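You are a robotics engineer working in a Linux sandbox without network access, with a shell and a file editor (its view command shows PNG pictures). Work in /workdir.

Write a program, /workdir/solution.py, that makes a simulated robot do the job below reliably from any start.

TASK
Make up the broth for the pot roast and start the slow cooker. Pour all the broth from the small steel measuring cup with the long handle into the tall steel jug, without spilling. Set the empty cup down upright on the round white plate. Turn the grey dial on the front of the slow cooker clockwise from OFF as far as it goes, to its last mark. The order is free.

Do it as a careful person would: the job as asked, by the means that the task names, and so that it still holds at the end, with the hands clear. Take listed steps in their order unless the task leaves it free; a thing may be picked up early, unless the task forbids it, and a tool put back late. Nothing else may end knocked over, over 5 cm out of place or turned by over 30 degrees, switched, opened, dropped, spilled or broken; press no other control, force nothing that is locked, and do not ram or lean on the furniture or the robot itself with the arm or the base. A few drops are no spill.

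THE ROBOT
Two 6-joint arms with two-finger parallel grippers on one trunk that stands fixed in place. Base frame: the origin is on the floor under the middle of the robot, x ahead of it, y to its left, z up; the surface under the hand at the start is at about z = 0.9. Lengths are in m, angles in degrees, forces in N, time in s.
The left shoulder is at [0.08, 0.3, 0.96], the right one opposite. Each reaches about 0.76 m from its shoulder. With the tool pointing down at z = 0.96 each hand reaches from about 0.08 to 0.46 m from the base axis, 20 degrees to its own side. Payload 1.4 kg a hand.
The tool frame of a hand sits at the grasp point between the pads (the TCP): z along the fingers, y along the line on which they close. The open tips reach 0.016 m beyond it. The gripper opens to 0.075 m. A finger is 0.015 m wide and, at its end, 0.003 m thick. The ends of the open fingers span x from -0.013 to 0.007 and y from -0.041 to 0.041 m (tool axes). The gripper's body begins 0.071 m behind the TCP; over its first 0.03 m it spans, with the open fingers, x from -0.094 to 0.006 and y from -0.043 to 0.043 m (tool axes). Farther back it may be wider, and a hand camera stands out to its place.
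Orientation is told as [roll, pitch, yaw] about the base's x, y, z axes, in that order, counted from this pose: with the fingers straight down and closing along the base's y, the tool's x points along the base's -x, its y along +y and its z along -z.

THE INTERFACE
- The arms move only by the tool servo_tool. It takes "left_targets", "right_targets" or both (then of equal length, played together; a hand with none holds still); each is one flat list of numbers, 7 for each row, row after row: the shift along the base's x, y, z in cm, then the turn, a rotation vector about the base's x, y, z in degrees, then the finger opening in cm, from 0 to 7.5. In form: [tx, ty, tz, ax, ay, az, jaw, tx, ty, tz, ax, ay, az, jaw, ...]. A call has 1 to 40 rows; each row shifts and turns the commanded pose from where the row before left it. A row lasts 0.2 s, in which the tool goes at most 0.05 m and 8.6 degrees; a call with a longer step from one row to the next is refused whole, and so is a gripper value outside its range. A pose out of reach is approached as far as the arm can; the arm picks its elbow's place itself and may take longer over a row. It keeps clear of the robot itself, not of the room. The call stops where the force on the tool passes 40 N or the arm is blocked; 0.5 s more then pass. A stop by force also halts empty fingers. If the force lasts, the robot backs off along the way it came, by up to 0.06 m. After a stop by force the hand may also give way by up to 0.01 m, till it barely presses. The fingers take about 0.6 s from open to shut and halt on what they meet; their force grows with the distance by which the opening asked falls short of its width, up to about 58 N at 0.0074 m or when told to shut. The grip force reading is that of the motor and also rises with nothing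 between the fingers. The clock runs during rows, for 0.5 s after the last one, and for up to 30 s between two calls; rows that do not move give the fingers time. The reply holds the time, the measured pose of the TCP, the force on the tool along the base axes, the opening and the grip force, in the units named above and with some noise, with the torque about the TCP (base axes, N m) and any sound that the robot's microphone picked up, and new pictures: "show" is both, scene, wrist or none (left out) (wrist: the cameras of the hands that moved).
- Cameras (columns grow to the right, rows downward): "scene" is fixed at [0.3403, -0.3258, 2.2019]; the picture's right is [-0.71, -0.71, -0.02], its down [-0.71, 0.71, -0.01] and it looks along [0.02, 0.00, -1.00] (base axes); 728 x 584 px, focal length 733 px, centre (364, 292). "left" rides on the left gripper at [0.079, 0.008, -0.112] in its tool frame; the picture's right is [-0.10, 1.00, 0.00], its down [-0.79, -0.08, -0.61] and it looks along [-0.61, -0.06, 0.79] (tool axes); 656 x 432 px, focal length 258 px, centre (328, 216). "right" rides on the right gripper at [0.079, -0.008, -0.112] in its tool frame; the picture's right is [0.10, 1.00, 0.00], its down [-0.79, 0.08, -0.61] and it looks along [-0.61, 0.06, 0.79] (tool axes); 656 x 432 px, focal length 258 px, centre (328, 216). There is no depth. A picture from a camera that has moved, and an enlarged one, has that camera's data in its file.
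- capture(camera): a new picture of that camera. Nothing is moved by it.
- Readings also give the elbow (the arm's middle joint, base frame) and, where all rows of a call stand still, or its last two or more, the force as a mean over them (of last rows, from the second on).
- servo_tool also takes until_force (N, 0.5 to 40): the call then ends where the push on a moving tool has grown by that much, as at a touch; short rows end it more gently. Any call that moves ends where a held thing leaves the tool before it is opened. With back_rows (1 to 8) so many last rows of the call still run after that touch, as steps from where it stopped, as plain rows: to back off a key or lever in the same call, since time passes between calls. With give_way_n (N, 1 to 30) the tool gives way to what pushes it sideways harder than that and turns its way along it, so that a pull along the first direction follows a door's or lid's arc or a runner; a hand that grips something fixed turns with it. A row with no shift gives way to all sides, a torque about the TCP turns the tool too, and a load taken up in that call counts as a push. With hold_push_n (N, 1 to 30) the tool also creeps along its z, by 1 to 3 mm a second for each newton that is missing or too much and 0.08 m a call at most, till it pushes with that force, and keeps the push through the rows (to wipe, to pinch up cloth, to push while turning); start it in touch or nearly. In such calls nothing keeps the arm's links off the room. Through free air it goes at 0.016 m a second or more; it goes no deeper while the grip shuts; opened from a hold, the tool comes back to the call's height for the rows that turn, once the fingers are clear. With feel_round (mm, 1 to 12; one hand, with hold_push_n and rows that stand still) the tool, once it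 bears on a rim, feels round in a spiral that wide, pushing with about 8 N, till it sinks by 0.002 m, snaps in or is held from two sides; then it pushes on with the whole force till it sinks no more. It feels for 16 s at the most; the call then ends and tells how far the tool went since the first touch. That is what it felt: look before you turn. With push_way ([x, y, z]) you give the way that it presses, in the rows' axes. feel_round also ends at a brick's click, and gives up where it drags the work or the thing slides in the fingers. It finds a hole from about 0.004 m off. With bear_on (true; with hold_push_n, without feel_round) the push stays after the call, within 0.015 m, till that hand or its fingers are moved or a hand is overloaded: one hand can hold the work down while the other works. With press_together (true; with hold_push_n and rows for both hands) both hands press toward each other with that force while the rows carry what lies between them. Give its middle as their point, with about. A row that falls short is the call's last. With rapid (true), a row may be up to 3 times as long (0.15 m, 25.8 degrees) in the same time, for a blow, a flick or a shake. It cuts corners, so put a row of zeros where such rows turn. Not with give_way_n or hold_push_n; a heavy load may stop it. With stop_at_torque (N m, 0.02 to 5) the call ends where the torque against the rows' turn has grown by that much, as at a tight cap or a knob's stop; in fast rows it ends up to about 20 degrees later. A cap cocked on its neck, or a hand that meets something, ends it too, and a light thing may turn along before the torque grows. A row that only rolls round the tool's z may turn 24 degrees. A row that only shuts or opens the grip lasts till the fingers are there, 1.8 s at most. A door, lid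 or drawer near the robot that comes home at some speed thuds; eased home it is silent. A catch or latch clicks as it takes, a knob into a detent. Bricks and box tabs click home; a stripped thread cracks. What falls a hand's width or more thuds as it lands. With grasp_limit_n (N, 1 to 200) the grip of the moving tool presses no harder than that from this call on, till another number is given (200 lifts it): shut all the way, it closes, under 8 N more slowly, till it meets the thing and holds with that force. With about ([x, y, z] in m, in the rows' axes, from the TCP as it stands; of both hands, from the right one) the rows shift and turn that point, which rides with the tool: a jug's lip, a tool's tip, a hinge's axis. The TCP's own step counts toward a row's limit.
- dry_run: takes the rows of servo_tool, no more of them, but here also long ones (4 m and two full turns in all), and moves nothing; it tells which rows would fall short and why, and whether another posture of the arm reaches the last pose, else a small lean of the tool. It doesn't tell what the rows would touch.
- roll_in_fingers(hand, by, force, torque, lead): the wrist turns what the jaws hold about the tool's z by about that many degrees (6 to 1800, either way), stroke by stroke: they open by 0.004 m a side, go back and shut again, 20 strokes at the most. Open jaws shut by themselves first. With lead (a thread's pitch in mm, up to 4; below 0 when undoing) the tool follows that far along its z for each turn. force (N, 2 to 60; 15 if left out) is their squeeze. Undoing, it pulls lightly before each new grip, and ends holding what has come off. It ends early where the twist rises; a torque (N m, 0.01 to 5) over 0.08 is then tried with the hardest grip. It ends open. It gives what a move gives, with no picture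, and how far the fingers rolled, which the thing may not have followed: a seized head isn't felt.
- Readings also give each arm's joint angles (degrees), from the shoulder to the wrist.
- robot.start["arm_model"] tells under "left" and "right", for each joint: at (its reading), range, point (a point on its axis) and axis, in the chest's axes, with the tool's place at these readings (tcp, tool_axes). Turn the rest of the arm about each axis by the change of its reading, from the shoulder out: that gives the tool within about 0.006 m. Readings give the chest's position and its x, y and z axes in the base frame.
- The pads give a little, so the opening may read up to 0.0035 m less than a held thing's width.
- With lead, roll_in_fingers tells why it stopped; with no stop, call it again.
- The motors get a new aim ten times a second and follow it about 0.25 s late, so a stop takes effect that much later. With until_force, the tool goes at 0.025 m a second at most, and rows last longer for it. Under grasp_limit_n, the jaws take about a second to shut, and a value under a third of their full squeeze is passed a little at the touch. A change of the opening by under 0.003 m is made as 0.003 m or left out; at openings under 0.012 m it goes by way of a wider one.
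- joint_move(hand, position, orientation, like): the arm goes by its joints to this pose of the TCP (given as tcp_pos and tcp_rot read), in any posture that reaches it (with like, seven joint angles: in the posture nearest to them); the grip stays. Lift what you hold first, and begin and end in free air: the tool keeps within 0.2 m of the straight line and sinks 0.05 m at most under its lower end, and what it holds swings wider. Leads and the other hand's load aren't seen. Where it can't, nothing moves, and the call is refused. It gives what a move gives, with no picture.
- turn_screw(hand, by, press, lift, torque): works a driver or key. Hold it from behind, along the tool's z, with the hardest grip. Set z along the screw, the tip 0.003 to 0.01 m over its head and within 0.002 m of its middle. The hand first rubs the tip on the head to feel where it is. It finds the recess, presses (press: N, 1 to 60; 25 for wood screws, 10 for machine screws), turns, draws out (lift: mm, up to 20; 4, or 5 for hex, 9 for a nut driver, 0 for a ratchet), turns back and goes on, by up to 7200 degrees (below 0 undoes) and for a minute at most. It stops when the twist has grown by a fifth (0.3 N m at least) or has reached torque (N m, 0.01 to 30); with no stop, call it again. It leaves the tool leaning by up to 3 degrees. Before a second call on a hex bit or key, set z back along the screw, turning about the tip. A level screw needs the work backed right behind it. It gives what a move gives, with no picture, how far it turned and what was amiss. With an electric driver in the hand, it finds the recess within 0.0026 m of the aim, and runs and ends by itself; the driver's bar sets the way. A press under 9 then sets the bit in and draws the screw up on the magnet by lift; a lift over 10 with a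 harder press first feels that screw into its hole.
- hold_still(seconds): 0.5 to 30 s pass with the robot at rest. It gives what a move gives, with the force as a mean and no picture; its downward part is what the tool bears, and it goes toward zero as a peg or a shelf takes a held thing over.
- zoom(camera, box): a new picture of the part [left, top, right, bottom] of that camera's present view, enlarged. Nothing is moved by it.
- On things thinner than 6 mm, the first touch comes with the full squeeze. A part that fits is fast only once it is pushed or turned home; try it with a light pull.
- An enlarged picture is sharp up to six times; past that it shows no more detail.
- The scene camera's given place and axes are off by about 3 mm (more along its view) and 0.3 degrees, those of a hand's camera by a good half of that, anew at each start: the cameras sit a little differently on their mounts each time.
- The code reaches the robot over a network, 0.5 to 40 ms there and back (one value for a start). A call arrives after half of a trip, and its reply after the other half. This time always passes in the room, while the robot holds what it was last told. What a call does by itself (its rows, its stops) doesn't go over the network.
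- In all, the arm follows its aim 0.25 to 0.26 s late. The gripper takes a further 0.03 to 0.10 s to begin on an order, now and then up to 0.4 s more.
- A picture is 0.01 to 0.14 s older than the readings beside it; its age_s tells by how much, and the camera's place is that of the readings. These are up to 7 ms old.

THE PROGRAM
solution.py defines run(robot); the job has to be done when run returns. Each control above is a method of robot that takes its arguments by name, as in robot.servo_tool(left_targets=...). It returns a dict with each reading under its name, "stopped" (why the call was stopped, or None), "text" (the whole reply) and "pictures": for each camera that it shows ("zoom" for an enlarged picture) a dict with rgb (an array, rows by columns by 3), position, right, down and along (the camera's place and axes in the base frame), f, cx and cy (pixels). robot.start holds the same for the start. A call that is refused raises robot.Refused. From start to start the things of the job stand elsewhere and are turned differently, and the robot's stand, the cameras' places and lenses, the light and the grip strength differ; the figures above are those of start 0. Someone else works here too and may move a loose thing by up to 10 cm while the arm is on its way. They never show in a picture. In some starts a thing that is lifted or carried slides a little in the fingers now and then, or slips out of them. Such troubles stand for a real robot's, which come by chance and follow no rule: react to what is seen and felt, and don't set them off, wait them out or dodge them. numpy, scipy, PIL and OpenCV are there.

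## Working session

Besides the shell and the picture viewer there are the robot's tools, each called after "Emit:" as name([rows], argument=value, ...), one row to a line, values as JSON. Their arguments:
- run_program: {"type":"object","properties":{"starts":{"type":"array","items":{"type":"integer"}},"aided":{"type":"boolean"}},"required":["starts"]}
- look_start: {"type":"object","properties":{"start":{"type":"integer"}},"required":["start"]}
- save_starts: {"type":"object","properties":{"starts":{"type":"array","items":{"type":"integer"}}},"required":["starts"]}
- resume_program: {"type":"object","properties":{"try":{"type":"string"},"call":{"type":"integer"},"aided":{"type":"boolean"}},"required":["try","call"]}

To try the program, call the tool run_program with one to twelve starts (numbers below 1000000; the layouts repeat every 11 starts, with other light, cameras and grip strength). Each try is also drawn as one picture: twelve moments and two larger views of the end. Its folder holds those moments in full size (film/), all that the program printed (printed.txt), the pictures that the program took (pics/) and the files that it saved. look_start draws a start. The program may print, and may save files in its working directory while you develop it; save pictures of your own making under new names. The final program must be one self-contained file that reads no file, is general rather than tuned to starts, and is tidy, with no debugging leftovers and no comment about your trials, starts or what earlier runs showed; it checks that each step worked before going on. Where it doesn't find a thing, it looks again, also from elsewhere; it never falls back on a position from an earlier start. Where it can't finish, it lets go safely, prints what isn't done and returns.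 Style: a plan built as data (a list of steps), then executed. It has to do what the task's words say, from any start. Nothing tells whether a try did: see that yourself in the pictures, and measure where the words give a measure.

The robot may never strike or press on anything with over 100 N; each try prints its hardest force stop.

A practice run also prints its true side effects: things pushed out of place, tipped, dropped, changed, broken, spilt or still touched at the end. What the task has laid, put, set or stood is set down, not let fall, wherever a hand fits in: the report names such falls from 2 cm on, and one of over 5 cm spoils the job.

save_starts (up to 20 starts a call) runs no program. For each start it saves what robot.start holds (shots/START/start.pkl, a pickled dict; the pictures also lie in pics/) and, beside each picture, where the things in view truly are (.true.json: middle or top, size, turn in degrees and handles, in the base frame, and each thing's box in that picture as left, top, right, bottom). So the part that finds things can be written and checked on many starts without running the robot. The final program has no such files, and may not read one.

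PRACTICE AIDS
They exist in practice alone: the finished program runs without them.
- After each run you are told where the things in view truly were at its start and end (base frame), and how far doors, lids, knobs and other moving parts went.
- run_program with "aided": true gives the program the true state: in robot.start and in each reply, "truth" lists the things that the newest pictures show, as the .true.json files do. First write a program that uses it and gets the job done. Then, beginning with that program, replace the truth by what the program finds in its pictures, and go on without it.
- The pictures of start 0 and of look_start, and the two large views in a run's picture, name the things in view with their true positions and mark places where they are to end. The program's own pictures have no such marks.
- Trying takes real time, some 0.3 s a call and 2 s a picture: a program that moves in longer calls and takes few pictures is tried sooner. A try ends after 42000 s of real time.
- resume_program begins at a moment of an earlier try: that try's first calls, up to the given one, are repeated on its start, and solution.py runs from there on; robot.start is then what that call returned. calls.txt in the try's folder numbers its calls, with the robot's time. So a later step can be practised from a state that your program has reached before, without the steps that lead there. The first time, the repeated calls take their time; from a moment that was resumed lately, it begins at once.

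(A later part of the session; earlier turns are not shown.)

Emit:
resume_program(try="011_start2", call=25, aided=true)

```text
start 2: the program ran to its end; ended at 40 s after 17 calls; force stops 0; side effects: broth jug was pushed out of place; picture: runs/012_start2/film.png
truly, at the start (base frame, m): measuring cup middle [0.471, 0.08, 0.926], turned 174.0 degrees; steel jug middle [0.54, -0.195, 0.964], turned 56.0 degrees; side plate middle [0.46, 0.28, 0.91], turned -90.0 degrees; heat dial middle [0.686, -0.205, 0.972], turned to -60.0 degrees (shut -60.0, open 60.0); top drawer unit drawer middle [0.612, 0.362, 0.779], slid to 0.0 (shut 0.0, open 0.475); bay leaf middle [0.665, 0.135, 0.905], turned -86.0 degrees; herb dish middle [0.68, 0.135, 0.909], turned -90.0 degrees; right pantry cupboard door middle [0.414, -0.399, 0.511], turned to 0.0 degrees (shut 0.0, open 108.0); bay leaf middle [0.694, 0.135, 0.905], turned -95.0 degrees; second drawer unit drawer middle [0.612, 0.362, 0.635], slid to 0.0 (shut 0.0, open 0.475); kitchen timer middle [0.73, 0.26, 0.917], turned -78.0 degrees; dial middle [0.73, 0.26, 0.948], turned to 0.0 degrees (shut 0.0, open 355.0); left pantry cupboard door middle [0.414, -0.101, 0.511], turned to 0.0 degrees (shut 0.0, open 108.0)
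truly, at the end (base frame, m): measuring cup middle [0.471, 0.08, 0.926], turned 174.0 degrees; steel jug middle [0.532, -0.266, 0.964], turned 60.0 degrees; side plate middle [0.46, 0.28, 0.91], turned -90.0 degrees; heat dial middle [0.686, -0.205, 0.972], turned to -60.0 degrees (shut -60.0, open 60.0); clear key middle [0.695, -0.308, 0.963], slid to -0.0 (shut 0.0, open 0.002); timer key middle [0.695, -0.269, 0.963], slid to -0.0 (shut 0.0, open 0.002); onion piece middle [0.793, -0.365, 1.066], turned -67.0 degrees; onion piece middle [0.769, -0.246, 1.066], turned -6.0 degrees; onion piece middle [0.804, -0.34, 1.065], turned -56.0 degrees; onion piece middle [0.813, -0.371, 1.065], turned -43.0 degrees; onion piece middle [0.794, -0.268, 1.066], turned -128.0 degrees; onion piece middle [0.808, -0.31, 1.065], turned -114.0 degrees; onion piece middle [0.823, -0.355, 1.066], turned -98.0 degrees; onion piece middle [0.832, -0.381, 1.065], turned -144.0 degrees; onion piece middle [0.83, -0.338, 1.065], turned -78.0 degrees; onion piece middle [0.827, -0.314, 1.066], turned -120.0 degrees
truly, parts that move: heat dial turns from -60 (shut) to 60 (open) degrees: -60 at the start, -60 to -60 on the way, -60 at the end; top drawer unit drawer slides from 0 (shut) to 475 (open) mm: 0 at the start, 0 to 0 on the way, 0 at the end; right pantry cupboard door turns from 0 (shut) to 108 (open) degrees: 0 at the start, 0 to 0 on the way, 0 at the end; second drawer unit drawer slides from 0 (shut) to 475 (open) mm: 0 at the start, 0 to 0 on the way, 0 at the end; dial turns from 0 (shut) to 355 (open) degrees: 0 at the start, 0 to 0 on the way, 0 at the end; left pantry cupboard door turns from 0 (shut) to 108 (open) degrees: 0 at the start, 0 to 0 on the way, 0 at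 the end; timer key slides from 0 (shut) to 2 (open) mm: -0 at the start, -0 to -0 on the way, -0 at the end; clear key slides from 0 (shut) to 2 (open) mm: -0 at the start, -0 to -0 on the way, -0 at the end
   TRUE steel jug {'centre': [0.539, -0.196, 0.977], 'yaw': 62.0, 'tilt': 0, 'foot_top_z': [0.913, 1.042], 'handles': [[0.506, -0.257, 0.989]]}
[ 0.5548 -0.2301  1.025 ]
   TRUE steel jug {'centre': [0.539, -0.196, 0.977], 'yaw': 62.0, 'tilt': 0, 'foot_top_z': [0.913, 1.042], 'handles': [[0.506, -0.257, 0.989]]}
[ 0.5547 -0.2296  1.0246]
r t 34.1 err [-1.  2. -0.] [ 0.5  0.1 -0.5] F [5.0, 0.6, -4.0] [-0.37, 0.05, -0.04] gap 0.005 52.0  
   TRUE steel jug {'centre': [0.535, -0.218, 0.977], 'yaw': 61.0, 'tilt': 0, 'foot_top_z': [0.912, 1.042], 'handles': [[0.502, -0.279, 0.989]]}
[ 0.5509 -0.2515  1.0243]
r t 35.2 err [ 1. -0. -0.] [ 0.5 -0.  -0.1] F [7.6, 0.6, -3.0] [-0.34, 0.13, -0.04] gap 0.005 52.2  
   TRUE steel jug {'centre': [0.534, -0.242, 0.978], 'yaw': 61.0, 'tilt': 1, 'foot_top_z': [0.912, 1.043], 'handles': [[0.5, -0.303, 0.989]]}
[ 0.5492 -0.2759  1.0242]
r t 36.4 err [12.  4. 25.] [ 1.6 -5.4  0.3] F [0.8, 0.1, -2.8] [-0.13, 0.13, -0.03] gap 0.0 14.8  
   TRUE steel jug {'centre': [0.532, -0.266, 0.964], 'yaw': 60.0, 'tilt': 0, 'foot_top_z': [0.9, 1.028], 'handles': [[0.497, -0.326, 0.976]]}
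[ 0.5583 -0.2956  1.0493]
r t 36.9 err [ 6. 25. 13.] [ 0.3 -2.5  0.1] F [1.2, 0.5, -0.6] [-0.11, 0.12, -0.02] gap 0.0 40.3 stopped in row 1 (right hand): the held thing left the tool; the commanded pose is now the measured one 
   TRUE steel jug {'centre': [0.532, -0.266, 0.964], 'yaw': 60.0, 'tilt': 0, 'foot_top_z': [0.9, 1.028], 'handles': [[0.497, -0.326, 0.976]]}
[ 0.5614 -0.2951  1.0618]
r t 38.0 err [ 1.  1. -3.] [ 0.   0.4 -0.3] F [4.4, -0.3, 2.5] [0.02, 0.02, -0.06] gap 0.0 40.1  
   TRUE steel jug {'centre': [0.532, -0.266, 0.964], 'yaw': 60.0, 'tilt': 0, 'foot_top_z': [0.9, 1.028], 'handles': [[0.497, -0.326, 0.976]]}
[ 0.5595 -0.3177  1.0592]
r t 39.2 err [1. 0. 0.] [-0.  -0.3 -0. ] F [2.9, 0.6, 1.7] [-0.02, -0.01, -0.07] gap 0.0 40.1  
   TRUE steel jug {'centre': [0.532, -0.266, 0.964], 'yaw': 60.0, 'tilt': 0, 'foot_top_z': [0.9, 1.028], 'handles': [[0.497, -0.326, 0.976]]}
[ 0.5577 -0.3417  1.0596]
r t 40.4 err [-1. -1. -0.] [-0.  -0.2  0. ] F [0.3, 0.6, -0.9] [-0.02, -0.09, -0.1] gap 0.0 40.0  
   TRUE steel jug {'centre': [0.532, -0.266, 0.964], 'yaw': 60.0, 'tilt': 0, 'foot_top_z': [0.9, 1.028], 'handles': [[0.497, -0.326, 0.976]]}
[ 0.5538 -0.3663  1.0595]
```

```bash
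cd /workdir && ls && cat build.sh && wc -l src/* dev/* && cat src/a_geometry.py src/b_vision.py
```

```text
build.sh
dev
final.py
m.png
m0.png
m1.png
pics
runs
shots
solution.py
src
start0
tab.py
#!/bin/sh
cd /workdir
for f in src/*.py; do cat $f; [ $f = src/f_job.py ] || echo; done > final.py
cat final.py "$@" > solution.py
python3 -c "import ast;ast.parse(open('/workdir/solution.py').read())"
  117 src/a_geometry.py
  304 src/b_vision.py
  129 src/c_model.py
  255 src/d_planning.py
   80 src/e_motion.py
  346 src/f_job.py
   42 dev/col.py
   28 dev/e1.py
   28 dev/e2.py
   27 dev/e3.py
   28 dev/e4.py
    8 dev/e5.py
   20 dev/grid.py
   39 dev/kin.py
   13 dev/mont.py
   11 dev/ov.py
   47 dev/p1.py
   19 dev/p2.py
   24 dev/s1.py
    9 dev/t1.py
   12 dev/t2.py
   11 dev/t3.py
   14 dev/t4.py
   62 dev/trace.py
   16 dev/v1.py
   20 dev/v2.py
   12 dev/v3.py
   43 dev/xlib.py
 1764 total
"""Pour the broth into the jug, set the cup on the plate and turn the slow cooker to its last mark.

Things are found by matching their outlines in the pictures. Every move is checked against the
arm's reach and against the things on the counter before it is made. The job itself is the list
PLAN at the end of the file. Lengths are in metres and angles in degrees, in the base frame.
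"""
import itertools
from dataclasses import dataclass, replace

import cv2
import numpy as np
from scipy import ndimage, optimize
from scipy.spatial.transform import Rotation

# ---------------------------------------------------------------------------- sizes

COUNTER = 0.9
CUP_R, CUP_H, HANDLE_END = 0.0385, 0.051, 0.125
JUG_R, JUG_H = 0.0525, 0.127
PLATE_R, PLATE_H, PLATE_FLOOR = 0.099, 0.02, 0.006
DIAL_Z, DIAL_R, DISC_TOP, RIB_TOP = 0.972, 0.021, 0.008, 0.024
DIAL_OFF, DIAL_LAST = -60.0, 60.0
CROCK_AT, CROCK_AXES, CROCK_TOP = (0.15, -0.042), (0.144, 0.173), 1.1

X, Y, Z = np.eye(3)
FINGERS_DOWN = np.diag([-1.0, 1.0, -1.0])


class Trouble(Exception):
    """A step did not work out."""


# ---------------------------------------------------------------------------- geometry

def unit(v):
    return v / np.linalg.norm(v, axis=-1, keepdims=True)


def turn(axis, angle):
    """Rotation matrix (or a stack of them) about a unit axis."""
    a = np.radians(angle)[..., None, None]
    cross = np.cross(np.eye(3), axis)
    return np.eye(3) + np.sin(a) * cross + (1 - np.cos(a)) * (cross @ cross)


def rotvec(R):
    return Rotation.from_matrix(R).as_rotvec(degrees=True)


def from_rotvec(v):
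    return Rotation.from_rotvec(v, degrees=True).as_matrix()


def heading(angle):
    a = np.radians(angle)
    return np.stack([np.cos(a), np.sin(a), 0 * a], -1)


def bearing(v):
    return np.degrees(np.arctan2(v[..., 1], v[..., 0]))


def wrap(angle):
    return (angle + 180.0) % 360.0 - 180.0


def flat(v):
    return v * np.array([1.0, 1.0, 0.0])


def tool_axes(lean, azimuth, roll=0.0):
    """The tool leaning from straight down toward an azimuth, then rolled about its own z."""
    return turn(Z, azimuth) @ turn(-Y, lean) @ FINGERS_DOWN @ turn(Z, roll)


class Pose:
    """A place and its axes, or a stack of them."""

    def __init__(self, p, R=np.eye(3)):
        shape = np.broadcast_shapes(np.shape(p)[:-1], np.shape(R)[:-2])
        self.p, self.R = np.broadcast_to(p, (*shape, 3)), np.broadcast_to(R, (*shape, 3, 3))

    def __matmul__(self, other):
        return Pose(self.p + np.einsum('...ij,...j->...i', self.R, other.p), self.R @ other.R)

    def __getitem__(self, index):
        return Pose(self.p[index], self.R[index])

    def inverse(self):
        back = np.swapaxes(self.R, -1, -2)
        return Pose(-np.einsum('...ij,...j->...i', back, self.p), back)

    def shifted(self, by):
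        return Pose(self.p + by, self.R)

    def carry(self, points):
        return self.p[..., None, :] + points @ np.swapaxes(self.R, -1, -2)

    @property
    def yaw(self):
        return float(bearing(self.R[:, 0]))


def upright(p, yaw=0.0):
    return Pose(p, turn(Z, yaw))


def stack(poses):
    return Pose(np.array([pose.p for pose in poses]), np.array([pose.R for pose in poses]))


def between(a, b, step=0.02, sweep=6.0):
    """Poses along the straight way from a to b, without a itself."""
    spin = rotvec(b.R @ a.R.T)
    count = int(max(1, np.ceil(np.linalg.norm(b.p - a.p) / step), np.ceil(np.linalg.norm(spin) / sweep)))
    return [Pose(a.p + t * (b.p - a.p), from_rotvec(t * spin) @ a.R) for t in np.arange(1, count + 1) / count]


# ---------------------------------------------------------------------------- outlines
# An outline is an array of short segments, N x 2 x 3, in a thing's own frame. The cup's and the
# jug's frames lie in the middle of the rim with x along the handle. The cooker's frame lies at
# the foot of the dial with x pointing into the cooker.

def line(*corners, step=0.004):
    corners = np.array(corners, float)
    parts = [np.linspace(a, b, max(2, int(np.linalg.norm(b - a) / step) + 1))
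             for a, b in zip(corners, corners[1:])]
    return np.concatenate([np.stack([part[:-1], part[1:]], 1) for part in parts])


def oval(a, b, centre=(0, 0, 0), count=60):
    points = heading(np.linspace(0, 360, count + 1)) * [a, b, 0] + centre
    return np.stack([points[:-1], points[1:]], 1)


CUP_RIM = oval(CUP_R, CUP_R)
CUP_HANDLE = line((0.045, 0.0083, -0.002), (0.085, 0.0087, -0.001), (0.116, 0.01, 0), (0.123, 0.006, 0),
                  (HANDLE_END, 0, 0),
                  (0.123, -0.006, 0), (0.116, -0.01, 0), (0.085, -0.0087, -0.001), (0.045, -0.0083, -0.002))
CUP_OUTLINE = np.concatenate([CUP_RIM, CUP_HANDLE])
JUG_RIM = oval(JUG_R, JUG_R)
JUG_HANDLE = line((0.058, 0, -0.014), (0.083, 0, -0.014), (0.091, 0, -0.024), step=0.002)
PLATE_RIM = oval(PLATE_R, PLATE_R)
CROCK_RIM = np.concatenate([oval(CROCK_AXES[0] - inset, CROCK_AXES[1] - inset,
                                 (*CROCK_AT, CROCK_TOP - DIAL_Z), 120) for inset in (0, 0.016)])
PANEL_TOP = line((0, 0.035, 0.051), (0, -0.12, 0.051), step=0.002)
JUG_OUTLINE = np.concatenate([JUG_RIM, JUG_HANDLE[::3]])


def on_panel(radius, left, up, out, count):
    return oval(radius, radius, count=count)[..., ::-1] + [-out, left, up]


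PANEL = np.concatenate([
    on_panel(DIAL_R, 0, 0, 0.002, 40), on_panel(DIAL_R - 0.001, 0, 0, DISC_TOP, 30),
    on_panel(0.0062, -0.064, -0.009, 0.001, 16), on_panel(0.0062, -0.103, -0.009, 0.001, 16),
    line((0, -0.0475, 0.008), (0, -0.0475, 0.029), (0, -0.118, 0.029), (0, -0.118, 0.008), (0, -0.0475, 0.008),
         step=0.006),
    line((0.002, -0.12, 0.0515), (0.002, 0.035, 0.0515), step=0.008),
    line((0.002, 0.0395, 0.046), (0.002, 0.0395, -0.035), step=0.008)])
POINTER = np.array([(-RIB_TOP, 0, up) for up in np.linspace(0.006, 0.016, 6)])
RIB = np.concatenate([line((-out, side, -0.017), (-out, side, 0.017))
                      for side in (-0.0058, 0.0058) for out in (DISC_TOP, RIB_TOP - 0.002)])


# ---------------------------------------------------------------------------- pictures

def pick(layer, uv):
    """A layer's values at pixel places; zero outside the picture."""
    where = (uv.reshape(-1, 2) - 0.5).astype(np.float32)
    count = len(where)
    where = np.pad(where, ((0, -count % 128), (0, 0))).reshape(-1, 128, 2)
    values = cv2.remap(layer, where, None, cv2.INTER_LINEAR)
    return values.reshape(-1, *layer.shape[2:])[:count].reshape(*uv.shape[:-1], *layer.shape[2:])


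def edge_field(rgb, blur):
    """The way in which edges run at each pixel, as a doubled angle, weighted by their strength."""
    image = cv2.GaussianBlur(np.sqrt(rgb.astype(np.float32) / 255), (0, 0), max(0.8, 0.5 * blur))
    gx, gy = (cv2.Sobel(image, cv2.CV_32F, *order) * (max(0.8, 0.5 * blur) / 8) for order in ((1, 0), (0, 1)))
    xx, yy, xy = ((a * b).mean(-1) for a, b in ((gx, gx), (gy, gy), (gx, gy)))
    power = xx + yy
    field = np.dstack([yy - xx, -2 * xy]) / (np.sqrt(power * (power + 0.03 ** 2)) + 1e-9)[..., None]
    return cv2.GaussianBlur(field, (0, 0), 0.7 * blur)


class View:
    """A picture with its camera."""

    def __init__(self, picture):
        self.rgb = np.ascontiguousarray(picture['rgb'])
        self.eye = np.array(picture['position'], float)
        self.axes = np.array([picture[key] for key in ('right', 'down', 'along')], float)
        self.f = picture['f']
        self.centre = np.array([picture['cx'], picture['cy']], float)
        self.size = np.array(self.rgb.shape[1::-1])
        self.fields = {}

    def project(self, points):
        local = (points - self.eye) @ self.axes.T
        return self.centre + self.f * local[..., :2] / np.maximum(local[..., 2:], 1e-3)

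    def scale(self, point):
        """Pixels to the metre at a point."""
        return self.f / max(1e-3, (point - self.eye) @ self.axes[2])

    def sees(self, points, border=2):
        uv = self.project(points)
        return ((uv > border) & (uv < self.size - border)).all(-1)

    def colours(self, points):
        return pick(self.rgb, self.project(points)).astype(float)

    def support(self, segments, blur):
        """How well the picture's edges follow each segment, from -1 to 1."""
        if blur not in self.fields:
            self.fields[blur] = edge_field(self.rgb, blur)
        ends = self.project(segments)
        run = ends[..., 1, :] - ends[..., 0, :]
        field = pick(self.fields[blur], ends.mean(-2))
        u, v = run[..., 0], run[..., 1]
        return (field[..., 0] * (u * u - v * v) + field[..., 1] * 2 * u * v) / (u * u + v * v + 1e-9)

    def match(self, outline, pose, blur=1.5):
        """The mean support for an outline at a pose, or at each of a stack of poses."""
        points = pose.carry(outline.reshape(-1, 3))
        return self.support(points.reshape(*points.shape[:-2], -1, 2, 3), blur).mean(-1)

    def box(self, point, reach):
        """The part of the picture that shows all within reach of a point."""
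        half = np.minimum(reach * self.scale(point) * self.size / self.size.min(), self.size / 2)
        middle = np.clip(self.project(point), half, self.size - half)
        return [int(round(value)) for value in (*(middle - half), *(middle + half))]


class TopView:
    """A picture redrawn as a map of the level plane at height z."""
    STEP = 0.002

    def __init__(self, view, z, low=(0.05, -1.1), high=(1.1, 0.8)):
        xs, ys = (np.arange(a, b, self.STEP) for a, b in zip(low, high))
        self.points = np.stack(np.broadcast_arrays(xs[None, :], ys[:, None], z), -1)
        uv = (view.project(self.points) - 0.5).astype(np.float32)
        self.rgb = cv2.remap(view.rgb, uv, None, cv2.INTER_LINEAR, borderMode=cv2.BORDER_REPLICATE)
        self.seen = view.sees(self.points)

    def peaks(self, score, count, apart=0.03):
        score = np.where(self.seen, score, -np.inf)
        tops = np.argwhere(self.seen & (score == ndimage.maximum_filter(score, int(apart / self.STEP))))
        tops = tops[np.argsort(-score[tuple(tops.T)])[:count]]
        return list(self.points[tuple(tops.T)])

    def rings(self, radius, count):
        """The likeliest middles of circles of this radius."""
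        field = edge_field(self.rgb, 1.2) * self.seen[..., None]
        r = radius / self.STEP
        v, u = np.mgrid[-int(r) - 3:int(r) + 4, -int(r) - 3:int(r) + 4]
        band, angle = np.exp(-(np.hypot(u, v) - r) ** 2), 2 * np.arctan2(v, u)
        score = sum(cv2.filter2D(field[..., k], -1, (-band * wave(angle)).astype(np.float32))
                    for k, wave in enumerate((np.cos, np.sin)))
        return self.peaks(score, count)


def is_broth(rgb):
    r, g, b = np.moveaxis(rgb + 1.0, -1, 0)
    return (r > 25) & (r > 1.25 * g) & (r > 1.5 * b) & (g > 0.3 * r) & (g > 1.05 * b)


def disc(radius, z=0.0):
    return np.concatenate([oval(r, r, (0, 0, z), 16)[:, 0] for r in np.linspace(0.3, 0.85, 4) * radius])


def climb(score, size, count):
    """The point near zero where a score of `count` numbers is highest."""
    simplex = np.vstack([np.zeros(count), size * np.eye(count)])
    return optimize.minimize(lambda x: -score(x), np.zeros(count), method='Nelder-Mead',
                             options=dict(initial_simplex=simplex, xatol=0.02 * size, fatol=1e-4,
                                          maxfev=120 * count)).x


def settle(view, outline, pose, slack=0.004):
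    """Slide and turn a pose on its level plane till the outline fits best."""
    def moved(x):
        return Pose(pose.p + [x[0], x[1], 0], turn(Z, 600 * x[2]) @ pose.R)

    for blur in (max(2.0, round(0.7 * slack * view.scale(pose.p))), 1.5):
        pose = moved(climb(lambda x: view.match(outline, moved(x), blur), 1.5 * blur / view.scale(pose.p), 3))
    return pose


# ---------------------------------------------------------------------------- finding things
# Each finder gives a pose and a figure of merit, or None.

YAWS = np.arange(-180.0, 180.0, 2.0)


def likeliest(found, least):
    found = max(found, key=lambda item: item[1], default=None)
    return found if found and found[1] >= least else None


def find_cup(view, z=COUNTER + CUP_H, **area):
    found = []
    for place in TopView(view, z, **area).rings(CUP_R, 8):
        place = settle(view, CUP_RIM, upright(place)).p
        along = view.match(CUP_HANDLE, upright(place, YAWS), max(1.5, round(0.002 * view.scale(place))))
        cup = settle(view, CUP_OUTLINE, upright(place, YAWS[along.argmax()]))
        rim, handle = view.match(CUP_RIM, cup), view.match(CUP_HANDLE, cup)
        broth = is_broth(view.colours(cup.carry(disc(CUP_R)))).mean()
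        found.append((cup, min(rim, handle) + 0.2 * broth))
    return likeliest(found, 0.0)


def find_rim(view, near):
    """The rim of a cup that is held close to a known place."""
    top = TopView(view, near[2], near[:2] - 0.075, near[:2] + 0.075)
    rims = [settle(view, CUP_RIM, upright(place)) for place in top.rings(CUP_R, 3)]
    return likeliest([(rim, view.match(CUP_RIM, rim)) for rim in rims if np.linalg.norm(rim.p - near) < 0.03], 0.0)


def find_jug(view, **area):
    found = []
    for place in TopView(view, COUNTER + JUG_H, **area).rings(JUG_R, 8):
        jug = settle(view, JUG_RIM, upright(place))
        broth = is_broth(view.colours(jug.carry(disc(JUG_R)))).mean()
        around = is_broth(view.colours(jug.carry(oval(1.25 * JUG_R, 1.25 * JUG_R)[:, 0]))).mean()
        found.append((jug, view.match(JUG_RIM, jug) * min(1.0, 3 * broth) * (1 - around)))
    found = likeliest(found, 0.0)
    if found:
        place = found[0].p
        jugs = upright(place, YAWS)
        bar = [np.max([view.colours(jugs.carry(JUG_HANDLE[:, 0] + (side + dy) * Y)).mean(-1)
                       for dy in np.linspace(-0.003, 0.003, 7)], 0) for side in (0, -0.012, 0.012)]
        gleam = np.clip(np.log((bar[0] + 10) / (np.maximum(bar[1], bar[2]) + 10)), -0.5, 0.5).mean(-1)
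        edges = view.match(JUG_HANDLE, jugs, max(1.5, round(0.003 * view.scale(place))))
        return upright(place, YAWS[ndimage.gaussian_filter1d(gleam + edges, 1, mode='wrap').argmax()]), found[1]


def find_plate(view, **area):
    found = []
    for place in TopView(view, COUNTER + PLATE_H, **area).rings(PLATE_R, 5):
        plate = settle(view, PLATE_RIM, upright(place))
        inside, outside = (np.median(view.colours(plate.carry(oval(r, r)[:, 0])).min(-1))
                           for r in (0.85 * PLATE_R, 1.12 * PLATE_R))
        found.append((plate, view.match(PLATE_RIM, plate) * (inside - outside) / (inside + 1)))
    return likeliest(found, 0.0)


def find_cooker(view, **area):
    """The dial shows as a small pale spot on a dark ground, with the crock's rim behind it."""
    top = TopView(view, DIAL_Z + 0.005, **area)
    pale = np.sqrt(top.rgb.min(-1).astype(np.float32) / 255)
    spot = cv2.GaussianBlur(pale, (0, 0), 4) - cv2.GaussianBlur(pale, (0, 0), 14)
    outline = np.concatenate([CROCK_RIM, PANEL_TOP])
    stew = oval(CROCK_AXES[0] - 0.035, CROCK_AXES[1] - 0.035, (*CROCK_AT, 1.06 - DIAL_Z))[:, 0]
    found = []
    for place in top.peaks(spot, 25):
        inner, ground = (view.colours(place + oval(r, r)[:, 0]).min(-1) for r in (0.007, 0.032))
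        contrast = 1 - np.percentile(ground, 75) / (np.percentile(inner, 25) + 1)
        if contrast > 0.25:
            cookers = Pose(place - 0.005 * Z + 0.011 * heading(YAWS), turn(Z, YAWS))
            segments = cookers.carry(outline.reshape(-1, 3)).reshape(len(YAWS), -1, 2, 3)
            rim = view.support(segments, 2.5).sum(-1) / (view.sees(segments[:, :, 0]).sum(-1) + 40)
            points = cookers.carry(stew)
            broth = (is_broth(view.colours(points)).sum(-1) + 1) / (view.sees(points).sum(-1) + 2)
            merit = rim * np.sqrt(broth) * contrast
            found.append((cookers[merit.argmax()], merit.max()))
    return likeliest(found, 0.0)


def sight(view, outline, thing, tcp, spread=0.036):
    """Where a thing seems to lie for a hand whose readings are off, and how well its outline fits.

    Aiming at this pose takes the real fingers to the real thing.
    """
    along = unit(thing.p - view.eye)
    right = unit(np.cross(view.axes[1], along))
    frame = np.array([right, np.cross(along, right), 2.5 * along])
    pixel = 1 / view.scale(thing.p)

    def moved(start, x):
        return Pose(start.p + x[:3] @ frame, from_rotvec(1200 * x[3:]) @ start.R)

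    def merit(pose, blur):
        slip = pose.p + pose.R @ thing.R.T @ (tcp - thing.p) - tcp
        odd = slip @ slip / 0.015 ** 2 + (3 - np.trace(pose.R @ thing.R.T)) / np.radians(5) ** 2
        return view.match(outline, pose, blur) - 0.008 * odd

    coarse = max(2.0, round(0.0018 / pixel))
    sideways = np.arange(-spread, spread + 1e-4, 0.003)
    steps = np.stack(np.meshgrid(sideways, sideways, np.arange(-0.012, 0.0121, 0.004), indexing='ij'), -1)
    scores = view.match(outline, Pose(thing.p + steps @ frame, thing.R), coarse)
    tops = np.argwhere(scores == ndimage.maximum_filter(scores, 3))
    found = []
    for index in tops[np.argsort(-scores[tuple(tops.T)])[:3]]:
        pose = thing.shifted(steps[tuple(index)] @ frame)
        for blur in (coarse, max(1.5, round(0.4 * coarse))):
            pose = moved(pose, climb(lambda x: merit(moved(pose, x), blur), 1.5 * blur * pixel, 6))
        found.append((pose, merit(pose, blur)))
    return likeliest(found, -1)


def dial_angle(view, cooker):
    """The pointer's angle, clockwise from straight up."""
    angles = np.arange(-90.0, 91.0, 1.0)
    dials = cooker @ Pose(np.zeros(3), turn(X, angles))
    red = 0
    for side in (-0.0008, 0, 0.0008):
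        r, g, b = np.moveaxis(view.colours(dials.carry(POINTER + side * Y)) + 10, -1, 0)
        red = red + np.clip(np.log(r / np.maximum(g, b)), 0, 0.6).mean(-1)
    merit = red + view.match(RIB, dials, max(1.5, round(0.0008 * view.scale(cooker.p))))
    return angles[merit.argmax()], merit.max()



def clutter(view, place):
    """The share of the counter round a place that stands out from the rest of it."""
    rings = np.concatenate([oval(r, r)[:, 0] for r in np.linspace(0.01, 0.08, 8)])
    points = flat(place) + COUNTER * Z + rings
    colours = np.sqrt(view.colours(points)[view.sees(points)] / 255)
    return float((np.abs(colours - np.median(colours, 0)).max(-1) > 0.15).mean()) if len(colours) else 0.0
```

```bash
cd /workdir && cat src/c_model.py src/d_planning.py
```

```text
# ---------------------------------------------------------------------------- the arms and what is in their way
# Bodies are sets of balls, N x 4: middle and radius.

SIDES = {'left': 1, 'right': -1}
SWIVEL = {side: np.array([0.06, 0.3 * sign, 0.96]) for side, sign in SIDES.items()}
SHOULDER, UPPER_ARM, FOREARM, WRIST, HAND, HAND_OFFSET = 0.02, 0.264, 0.2522, 0.074, 0.1663, 0.044
FOREARM_BEND = 13.8
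JOINT_LOW = np.array([-140.0, -88.0, 0.0, -88.0, -88.0, -118.0])
JOINT_HIGH = np.array([140.0, 118.0, 175.0, 88.0, 88.0, 118.0])
TIP, WIDE_OPEN = 0.016, 0.075
RISK_SCALE, TOO_RISKY = 0.008, 1.5


def balls(points, radius):
    return np.column_stack([points, np.full(len(points), radius)])


def can_balls(radius, height):
    return np.concatenate([balls(oval(radius - 0.003, radius - 0.003, (0, 0, -down), 14)[:, 0], 0.004)
                           for down in (0.004, height / 2, height - 0.004)])


HANDLE_BALLS = balls(np.linspace(0.06 * X, 0.118 * X, 4), 0.008)
CUP_BALLS = np.concatenate([can_balls(CUP_R, CUP_H), HANDLE_BALLS])
JUG_BALLS = np.concatenate([can_balls(JUG_R, JUG_H), balls([(0.09, 0, -down) for down in (0.025, 0.055, 0.085)], 0.009)])


def hand_balls(jaw):
    parts = []
    for z, back in ((0.013, -0.014), (0.002, -0.02), (-0.01, -0.027), (-0.025, -0.037), (-0.04, -0.051), (-0.06, -0.076)):
        half = 0.0015 + 0.11 * (TIP - z)
        for side in (-1, 1):
            y = side * (jaw / 2 + half)
            parts.append(balls(np.linspace((back + half, y, z), (0.007 - half, y, z), 2 + int(-back / 0.03)), half))
    width = max(0.043, jaw / 2 + 0.022) - 0.013
    parts.append(balls([(x, y, -0.086) for x in (-0.081, -0.044, -0.006) for y in (-width, 0, width)], 0.016))
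    parts.append(balls([(-0.044, 0, z) for z in (-0.125, -0.16, -0.2)], 0.033))
    parts.append(balls([(x, 0, -0.124) for x in (0.01, 0.035, 0.06)], 0.009))
    parts.append(balls([(0.089, 0, -0.124)], 0.018))
    return np.concatenate(parts)


def posture(side, tool):
    """The joint angles for a tool pose, the reach that is left, and points along the arm."""
    x, z = tool.R[..., 0], tool.R[..., 2]
    wrist = tool.p - HAND * z - HAND_OFFSET * x
    out = unit(flat(wrist - SWIVEL[side]))

    def outward(v):
        return (v * out).sum(-1)

    def link(pitch):
        return out * np.sin(pitch)[..., None] + Z * np.cos(pitch)[..., None]

    pitch = np.arctan2(outward(z), z[..., 2]) % (2 * np.pi)
    shoulder, forearm_end = SWIVEL[side] + SHOULDER * out, wrist - WRIST * link(pitch)
    span = forearm_end - shoulder
    length = np.linalg.norm(span, axis=-1)
    bend = np.arccos(np.clip((length ** 2 - UPPER_ARM ** 2 - FOREARM ** 2) / (2 * UPPER_ARM * FOREARM), -1, 1))
    lift = np.arctan2(outward(span), span[..., 2]) - np.arctan2(FOREARM * np.sin(bend),
                                                                UPPER_ARM + FOREARM * np.cos(bend))
    unrolled = link(pitch + np.pi / 2)
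    angles = np.degrees(np.stack([
        np.arctan2(out[..., 1], out[..., 0]), lift, bend, pitch - lift - bend,
        np.arcsin(np.clip((z * np.cross(Z, out)).sum(-1), -1, 1)),
        np.arctan2((x * np.cross(z, unrolled)).sum(-1), (x * unrolled).sum(-1))], -1))
    elbow = shoulder + UPPER_ARM * link(lift)
    limbs = np.stack([forearm_end + share * (elbow - forearm_end) for share in (0, 0.25, 0.5, 0.75, 1)], -2)
    return angles + FOREARM_BEND * np.array([0, 0, 1, -1, 0, 0]), UPPER_ARM + FOREARM - length, limbs


def to_box(points, low, high):
    beyond = np.maximum(np.array(low) - points, points - np.array(high))
    return np.linalg.norm(np.maximum(beyond, 0), axis=-1) + np.minimum(beyond.max(-1), 0)


def to_round(points, inner, outer):
    """The distance to an upright ring wall with its top at the origin."""
    radius, up = np.hypot(points[..., 0], points[..., 1]), points[..., 2]
    out = np.maximum(inner - radius, radius - outer)
    return np.hypot(np.maximum(out, 0), np.maximum(up, 0)) + np.minimum(np.maximum(out, up), 0)


def to_back(points):
    """The cooker, and beside it the back of the counter with its dishes and the board."""
    return np.minimum(to_box(points, (0, -2, -1), (2, 2, CROCK_TOP + 0.01 - DIAL_Z)),
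                      to_box(points, (-0.07, 0.2, -1), (2, 2, COUNTER + 0.02 - DIAL_Z)))


SHAPES = {
    'cooker': to_back,
    'dial': lambda p: to_box(p, (-RIB_TOP, -DIAL_R, -DIAL_R), (0, DIAL_R, DIAL_R)),
    'jug': lambda p: np.minimum(to_round(p, JUG_R - 0.002, JUG_R),
                                to_box(p, (JUG_R, -0.007, -0.1), (0.098, 0.007, -0.008))),
    'cup': lambda p: np.minimum(to_round(p, -1, CUP_R), to_box(p, (0, -0.01, -0.003), (HANDLE_END, 0.01, 0))),
    'plate': lambda p: to_round(p, 0.6 * PLATE_R, PLATE_R),
}


def without(scene, *names):
    """A scene is a dict of poses by name."""
    return {name: pose for name, pose in scene.items() if name not in names}


def danger(margin):
    return np.exp(-np.maximum(margin, -0.05) / RISK_SCALE)


def exposure(scene, middles, radii):
    """How near balls come to the counter and the things on it: 1 at a touch, less with room."""
    total = danger((middles[..., 2] - COUNTER - radii).min(-1))
    for name, pose in scene.items():
        total = total + danger((SHAPES[name](pose.inverse().carry(middles)) - radii).min(-1))
    return total


def body_risk(scene, body, pose):
    return exposure(scene, pose.carry(body[:, :3]), body[:, 3])


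def arm_risk(scene, side, tool, jaw, load=np.zeros((0, 4))):
    """The same for an arm with its load, together with how near it comes to the ends of its reach."""
    angles, slack, limbs = posture(side, tool)
    spare = np.minimum(angles - JOINT_LOW, JOINT_HIGH - angles).min(-1)
    body = np.concatenate([hand_balls(jaw), load])
    middles = np.concatenate([tool.carry(body[:, :3]), limbs], -2)
    radii = np.concatenate([body[:, 3], np.full(limbs.shape[-2], 0.045)])
    return danger(slack - 0.003) + danger(0.002 * (spare - 2)) + exposure(scene, middles, radii)

# ---------------------------------------------------------------------------- choosing how to do things
# The planners try many ways at once and keep the one with the least risk.

CUP_JAW, JUG_JAW, DIAL_JAW = 0.055, 0.045, 0.036
HOVER, JUG_LIFT = 0.06, 0.018
DIAL_OVERTURN, DIAL_SQUEEZE, FULL_TILT = 12.0, 35, 112.0
CUP_GRIPS = [Pose(np.array([out, 0, -0.007]), tool_axes(lean, 180.0))
             for lean in (35, 43, 50, 55, 58) for out in (0.078, 0.089, 0.1)]


@dataclass(frozen=True)
class Option:
    """A way to do something: with which arm, the tool's pose on the thing, and the thing's poses."""
    risk: float
    cost: float
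    side: str
    grip: Pose
    path: Pose


def best_of(risks, bother, side, grip, paths):
    costs = risks + np.ravel(bother)
    best = costs.argmin()
    return Option(risks[best], costs[best], side, grip, paths[best])


def safest(options, what):
    options = [option for option in options if option.risk < TOO_RISKY]
    if not options:
        raise Trouble(f'there is no safe way to {what}')
    return min(options, key=lambda option: option.cost)


def grid(*axes):
    """Every combination of the values, as columns that broadcast against a path."""
    return [values.reshape(-1, 1).astype(float) for values in np.meshgrid(*axes, indexing='ij')]


def facing(side, point):
    return float(bearing(point - SWIVEL[side]))


def raised(pose, by):
    return pose.shifted(np.asarray(by)[..., None] * Z)


def withdrawn(tool):
    """A little up and back from where the tool is at work."""
    return tool.shifted(0.035 * Z - 0.04 * tool.R[..., 2])


def plan_route(scene, side, start, goal, jaw, load=np.zeros((0, 4))):
    """Corners of a way that goes up, across above everything, and down again."""
    def corner(pose, height, inward):
        back = unit(flat(pose.p - SWIVEL[side]))
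        return pose.shifted(max(0.0, height - pose.p[2]) * Z - inward * back)

    routes = []
    for height, first, last in itertools.product((1.1, 1.14, 1.19), (0, 0.05, 0.1, 0.16), (0, 0.05, 0.1, 0.16)):
        corners = [start, corner(start, height, first), corner(goal, height, last), goal]
        way = stack([pose for a, b in zip(corners, corners[1:]) for pose in between(a, b, 0.025, 12.0)])
        risks = arm_risk(scene, side, way, jaw, load)
        routes.append((risks.max() + risks.mean() + 0.2 * (first + last + height), risks.max(), corners[1:]))
    _, risk, corners = min(routes, key=lambda route: route[0])
    if risk > max(TOO_RISKY, 1.5 * float(arm_risk(scene, side, start, jaw, load))):
        raise Trouble(f'the {side} arm has no free way')
    return corners


def plan_park(scene, view, side, rank=0):
    """A pose of rest that hides little from the scene camera; a higher rank gives another one."""
    swings = np.array([60.0, 90.0, 30.0, 115.0, 5.0])
    azimuths = SIDES[side] * swings
    tools = Pose(SWIVEL[side] + 0.22 * heading(azimuths) + 0.16 * Z, tool_axes(42.0, azimuths))
    body = view.project(np.concatenate([tools.carry(hand_balls(WIDE_OPEN)[:, :3]), posture(side, tools)[2]], -2))
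    cost = 0.001 * np.abs(swings - 60) + arm_risk(scene, side, tools, WIDE_OPEN)
    for pose in scene.values():
        apart = np.linalg.norm(body - view.project(pose.p), axis=-1).min(-1) / view.scale(pose.p)
        cost = cost + np.maximum(0.22 - apart, 0) * 5
    return tools[np.argsort(cost)[rank]]


def on_dial(cooker, angles):
    return cooker @ Pose(np.zeros(3), turn(X, angles))


def plan_dial(scene):
    """The fingers take the dial's rib with the hand tilted toward the pointer, which keeps the camera
    off the counter."""
    angles = np.r_[DIAL_OFF, np.linspace(DIAL_OFF, DIAL_LAST + DIAL_OVERTURN, 12), DIAL_LAST]
    away = np.r_[HOVER, np.zeros(12), HOVER]
    dials = on_dial(scene['cooker'], angles) @ Pose(-away[:, None] * X)
    options = []
    for side, tilt in itertools.product(SIDES, (17, 18.5, 20, 23, 26)):
        axes = tool_axes(90.0 - tilt, 0.0)
        grip = Pose(-0.012 * X - axes @ (-0.003, 0, TIP), axes)
        risk = arm_risk(without(scene, 'dial'), side, dials @ grip, DIAL_JAW).max()
        options.append(Option(risk, risk + 0.01 * abs(tilt - 20), side, grip, dials))
    return safest(options, 'reach the dial')


def jug_way(scene, place):
    """The jug's poses on its way to a place, if need be round the dial, and their risk."""
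    jug, outward = scene['jug'], -scene['cooker'].R[:, 0]
    ways = []
    for away in (0.0, 0.02, 0.04):
        corners = [jug.p, jug.p + away * outward, place + away * outward, place]
        way = Pose(np.concatenate([np.linspace(a, b, 6) for a, b in zip(corners, corners[1:])]), jug.R)
        ways.append((body_risk(without(scene, 'jug'), JUG_BALLS, raised(way, 0.04)).max() + 2 * away, way))
    return min(ways, key=lambda item: item[0])


def plan_jug_move(scene, place):
    """The jug is pinched by its rim and moved to a place without turning it. Gives each arm's option."""
    jug, rest = scene['jug'], without(scene, 'jug')
    crowding, way = jug_way(scene, place)
    ends = way[[0, 0, -1, -1]]
    options = []
    for side in SIDES:
        swing, lean, flank = grid(np.arange(-40, 41, 10), (35, 42, 48, 54, 60), (-90, 90))
        azimuth = facing(side, (jug.p + place) / 2) + swing - jug.yaw
        grips = Pose(JUG_R * heading(azimuth + flank) + 0.00015 * lean[..., None] * heading(azimuth) - 0.012 * Z,
                     tool_axes(lean, azimuth))
        taking = arm_risk({**rest, 'jug': ends}, side, raised(ends, [0, HOVER, 0, HOVER]) @ grips, JUG_JAW).max(-1)
        carrying = arm_risk(rest, side, raised(way[1::2], JUG_LIFT) @ grips, 0.005).max(-1)
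        best = best_of(np.maximum(taking, carrying) + crowding, 0.002 * (np.abs(swing) + np.abs(lean - 45)), side, None, grips)
        options.append(replace(best, grip=best.path[0], path=way))
    return options


def plan_room(scene, view):
    """A bare place for the jug beside the way to the dial, or None if it is not in the way."""
    dial, jug = plan_dial(without(scene, 'jug')), scene['jug']
    tools = dial.path @ dial.grip

    def hindrance(place):
        there = {'jug': Pose(place, jug.R)}
        return (arm_risk(there, dial.side, tools, DIAL_JAW) - arm_risk({}, dial.side, tools, DIAL_JAW)).max()

    def bother(place):
        hidden = not view.sees(Pose(place).carry(JUG_RIM[:, 0])).all()
        return np.linalg.norm(place - jug.p) + jug_way(scene, place)[0] + 0.1 * hidden + 0.2 * clutter(view, place)

    if hindrance(jug.p) < danger(0.02):
        return None
    places = scene['cooker'].carry(np.array([(-out, left, jug.p[2] - DIAL_Z) for out in (0.13, 0.165, 0.2)
                                             for left in np.arange(-0.33, 0.34, 0.03)]))
    places = sorted((place for place in places if hindrance(place) < danger(0.035)), key=bother)[:8]
    return safest([replace(move, cost=move.cost + 2 * bother(place))
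                   for place in places for move in plan_jug_move(scene, place)], 'move the jug aside').path.p[-1]


def pouring(jug, yaw, swing, sense, tilt):
    """The cup's poses while it tips over about its handle.

    Some broth runs down the wall and drips off the bottom edge, so lip and bottom edge are both
    kept over the jug's mouth.
    """
    yaw = yaw + swing * tilt / FULL_TILT
    axes = turn(Z, yaw) @ turn(X, sense * tilt)
    ahead = 0.5 * CUP_H * np.sin(np.radians(tilt)) - 0.011
    above = 0.02 + CUP_H * np.maximum(np.cos(np.radians(tilt)), 0)
    lip = jug.p + (sense * ahead)[..., None] * heading(yaw - 90) + above[..., None] * Z
    return Pose(lip + (sense * CUP_R)[..., None] * axes[..., 1], axes)


def plan_pour(scene, side, grip):
    swing, veer, sense = grid(np.arange(-60, 61, 12), (-40, -20, 0, 20, 40), (-1, 1))
    yaw = facing(side, scene['jug'].p) + 180 + swing
    cups = pouring(scene['jug'], yaw, veer, sense, np.linspace(0, FULL_TILT, 57))
    risks = arm_risk(without(scene, 'cup'), side, cups[:, ::8] @ grip, 0.018).max(-1)
    return best_of(risks, 0.001 * np.abs(swing) + 0.002 * np.abs(veer), side, grip, cups)


def grasp_risk(scene, side, grip, cups):
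    """The risk of coming down to the handle of cups that stand at these poses, or of leaving it."""
    rest, tools = without(scene, 'cup'), cups @ grip
    return np.maximum(arm_risk(rest, side, tools, CUP_JAW), arm_risk(rest, side, raised(tools, 0.045), CUP_JAW))


def plan_serve(scene, side, grip):
    swing = np.arange(-50.0, 51.0, 10.0)
    place = scene['plate'].p + (PLATE_FLOOR + CUP_H - PLATE_H) * Z
    cups = upright(place, facing(side, place) + 180 + swing)
    return best_of(grasp_risk(scene, side, grip, cups), 0.001 * np.abs(swing), side, grip, cups)


def plan_fetch(scene, full):
    """The arm and grip for the cup. The path is the pose in which the cup has to stand for that.

    After pouring, a cup that this arm can't get to the plate is left to the other arm.
    """
    cup = scene['cup']
    swings = np.arange(-180.0, 180.0, 10.0)
    cups = upright(cup.p, cup.yaw + swings)
    crowding = body_risk(without(scene, 'cup'), HANDLE_BALLS, cups)
    options = []
    for side, grip in itertools.product(SIDES, CUP_GRIPS):
        risks = grasp_risk(scene, side, grip, cups)
        if risks.min() < TOO_RISKY:
            serve = plan_serve(scene, side, grip)
            use = plan_pour(scene, side, grip) if full else serve
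            risks = np.where(swings, ndimage.maximum_filter1d(risks, 3, mode='wrap') + crowding, risks)
            bother = np.where(swings, 0.35 + 0.001 * np.abs(swings), 0) + 5 * (grip.p[0] - CUP_GRIPS[0].p[0])
            best = best_of(risks, bother + use.cost + full * min(serve.cost, 0.6), side, grip, cups)
            options.append(replace(best, risk=max(best.risk, use.risk)))
    return safest(options, 'take the cup where it has to go')


def finger_pusher(axes):
    """The tool's pose from the middle of the shut fingers where they cross the handle's level."""
    ends = np.array([(x, y, TIP) for x in (0.007, -0.013) for y in (-0.003, 0.003)])
    runs = np.array([(x, y, -1.0) for x in (0.0, -0.53) for y in (-0.22, 0.22)])
    ends, runs = (Pose(np.zeros(3), axes).carry(points) for points in (ends, runs))
    level = ends[..., 2].min(-1, keepdims=True) + 0.016
    corners = ends + runs * (np.maximum(level - ends[..., 2], 0) / np.maximum(runs[..., 2], 0.2))[..., None]
    return Pose(-flat(corners.mean(-2)) - level * Z, axes)


def plan_stroke(scene, target):
    """A push with the shut fingertips that swings the cup's handle toward a yaw. The path is the tool's."""
    cup, rest = scene['cup'], without(scene, 'cup')
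    options = []
    for side, sense in itertools.product(SIDES, (-1, 1)):
        left = sense * (target - cup.yaw) % 360
        swept = body_risk(rest, HANDLE_BALLS, upright(cup.p, cup.yaw + sense * np.linspace(0, left, 20))).max()
        if swept > TOO_RISKY or np.linalg.norm(cup.p - SWIVEL[side]) > 0.85:
            continue
        full = left / np.ceil(left / 100)
        swing, lean, roll, out, lead, stroke = grid((-24, -12, 0, 12, 24), (30, 42, 52, 58, 63, 68), np.arange(-90, 91, 30),
                                                    (0.085, 0.1), (20, 25, 32), sorted({min(full, 40), full}))
        angles = cup.yaw + sense * (np.linspace(0, 1, 5) * (stroke - 14 + lead) - lead)
        axes = tool_axes(lean, facing(side, cup.p + 0.1 * heading(cup.yaw)) + swing, roll)
        tools = Pose(cup.p + out[..., None] * heading(angles)) @ finger_pusher(axes)
        ahead = {**rest, 'cup': upright(cup.p, angles + sense * np.where(np.arange(5), 40, lead))}
        risks = swept + np.maximum(arm_risk(ahead, side, tools, 0.0).max(-1),
                                   arm_risk(scene, side, withdrawn(tools[:, [0, -1]]), 0.0).max(-1))
        bother = 0.001 * (np.abs(swing) + lean + 2 * max(left - 180, 0)) + 4 * (0.1 - out) + 0.2 * (stroke < full)
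        options.append(best_of(risks, bother, side, None, tools))
    return safest(options, "swing the cup's handle")


def plan_rest(scene, side, grip, full):
    """A place on the counter for the held cup from which an arm can take it on."""
    rest = without(scene, 'cup')
    out, left, swing = (column[:, 0] for column in grid((0.15, 0.19, 0.23), np.arange(-0.3, 0.61, 0.04), np.arange(-60, 61, 15)))
    places = scene['cooker'].carry(np.column_stack([-out, left, 0 * out + COUNTER + CUP_H - DIAL_Z]))
    cups = upright(places, bearing(places - SWIVEL[side]) + 180 + swing)
    onward = [grasp_risk(rest, other, its_grip, cups) + (plan_pour if full else plan_serve)(scene, other, its_grip).cost
              for other, its_grip in itertools.product(SIDES, CUP_GRIPS[1::3])]
    crowding = body_risk(rest, CUP_BALLS, raised(cups, 0.04))
    crowding = crowding + danger(np.linalg.norm(flat(places - scene['plate'].p), axis=-1) - PLATE_R - CUP_R - 0.01)
    risks = grasp_risk(rest, side, grip, cups) + crowding
    return safest([best_of(risks, 0.4 * np.minimum(np.min(onward, 0), 2), side, grip, cups)], 'set the cup down')
```

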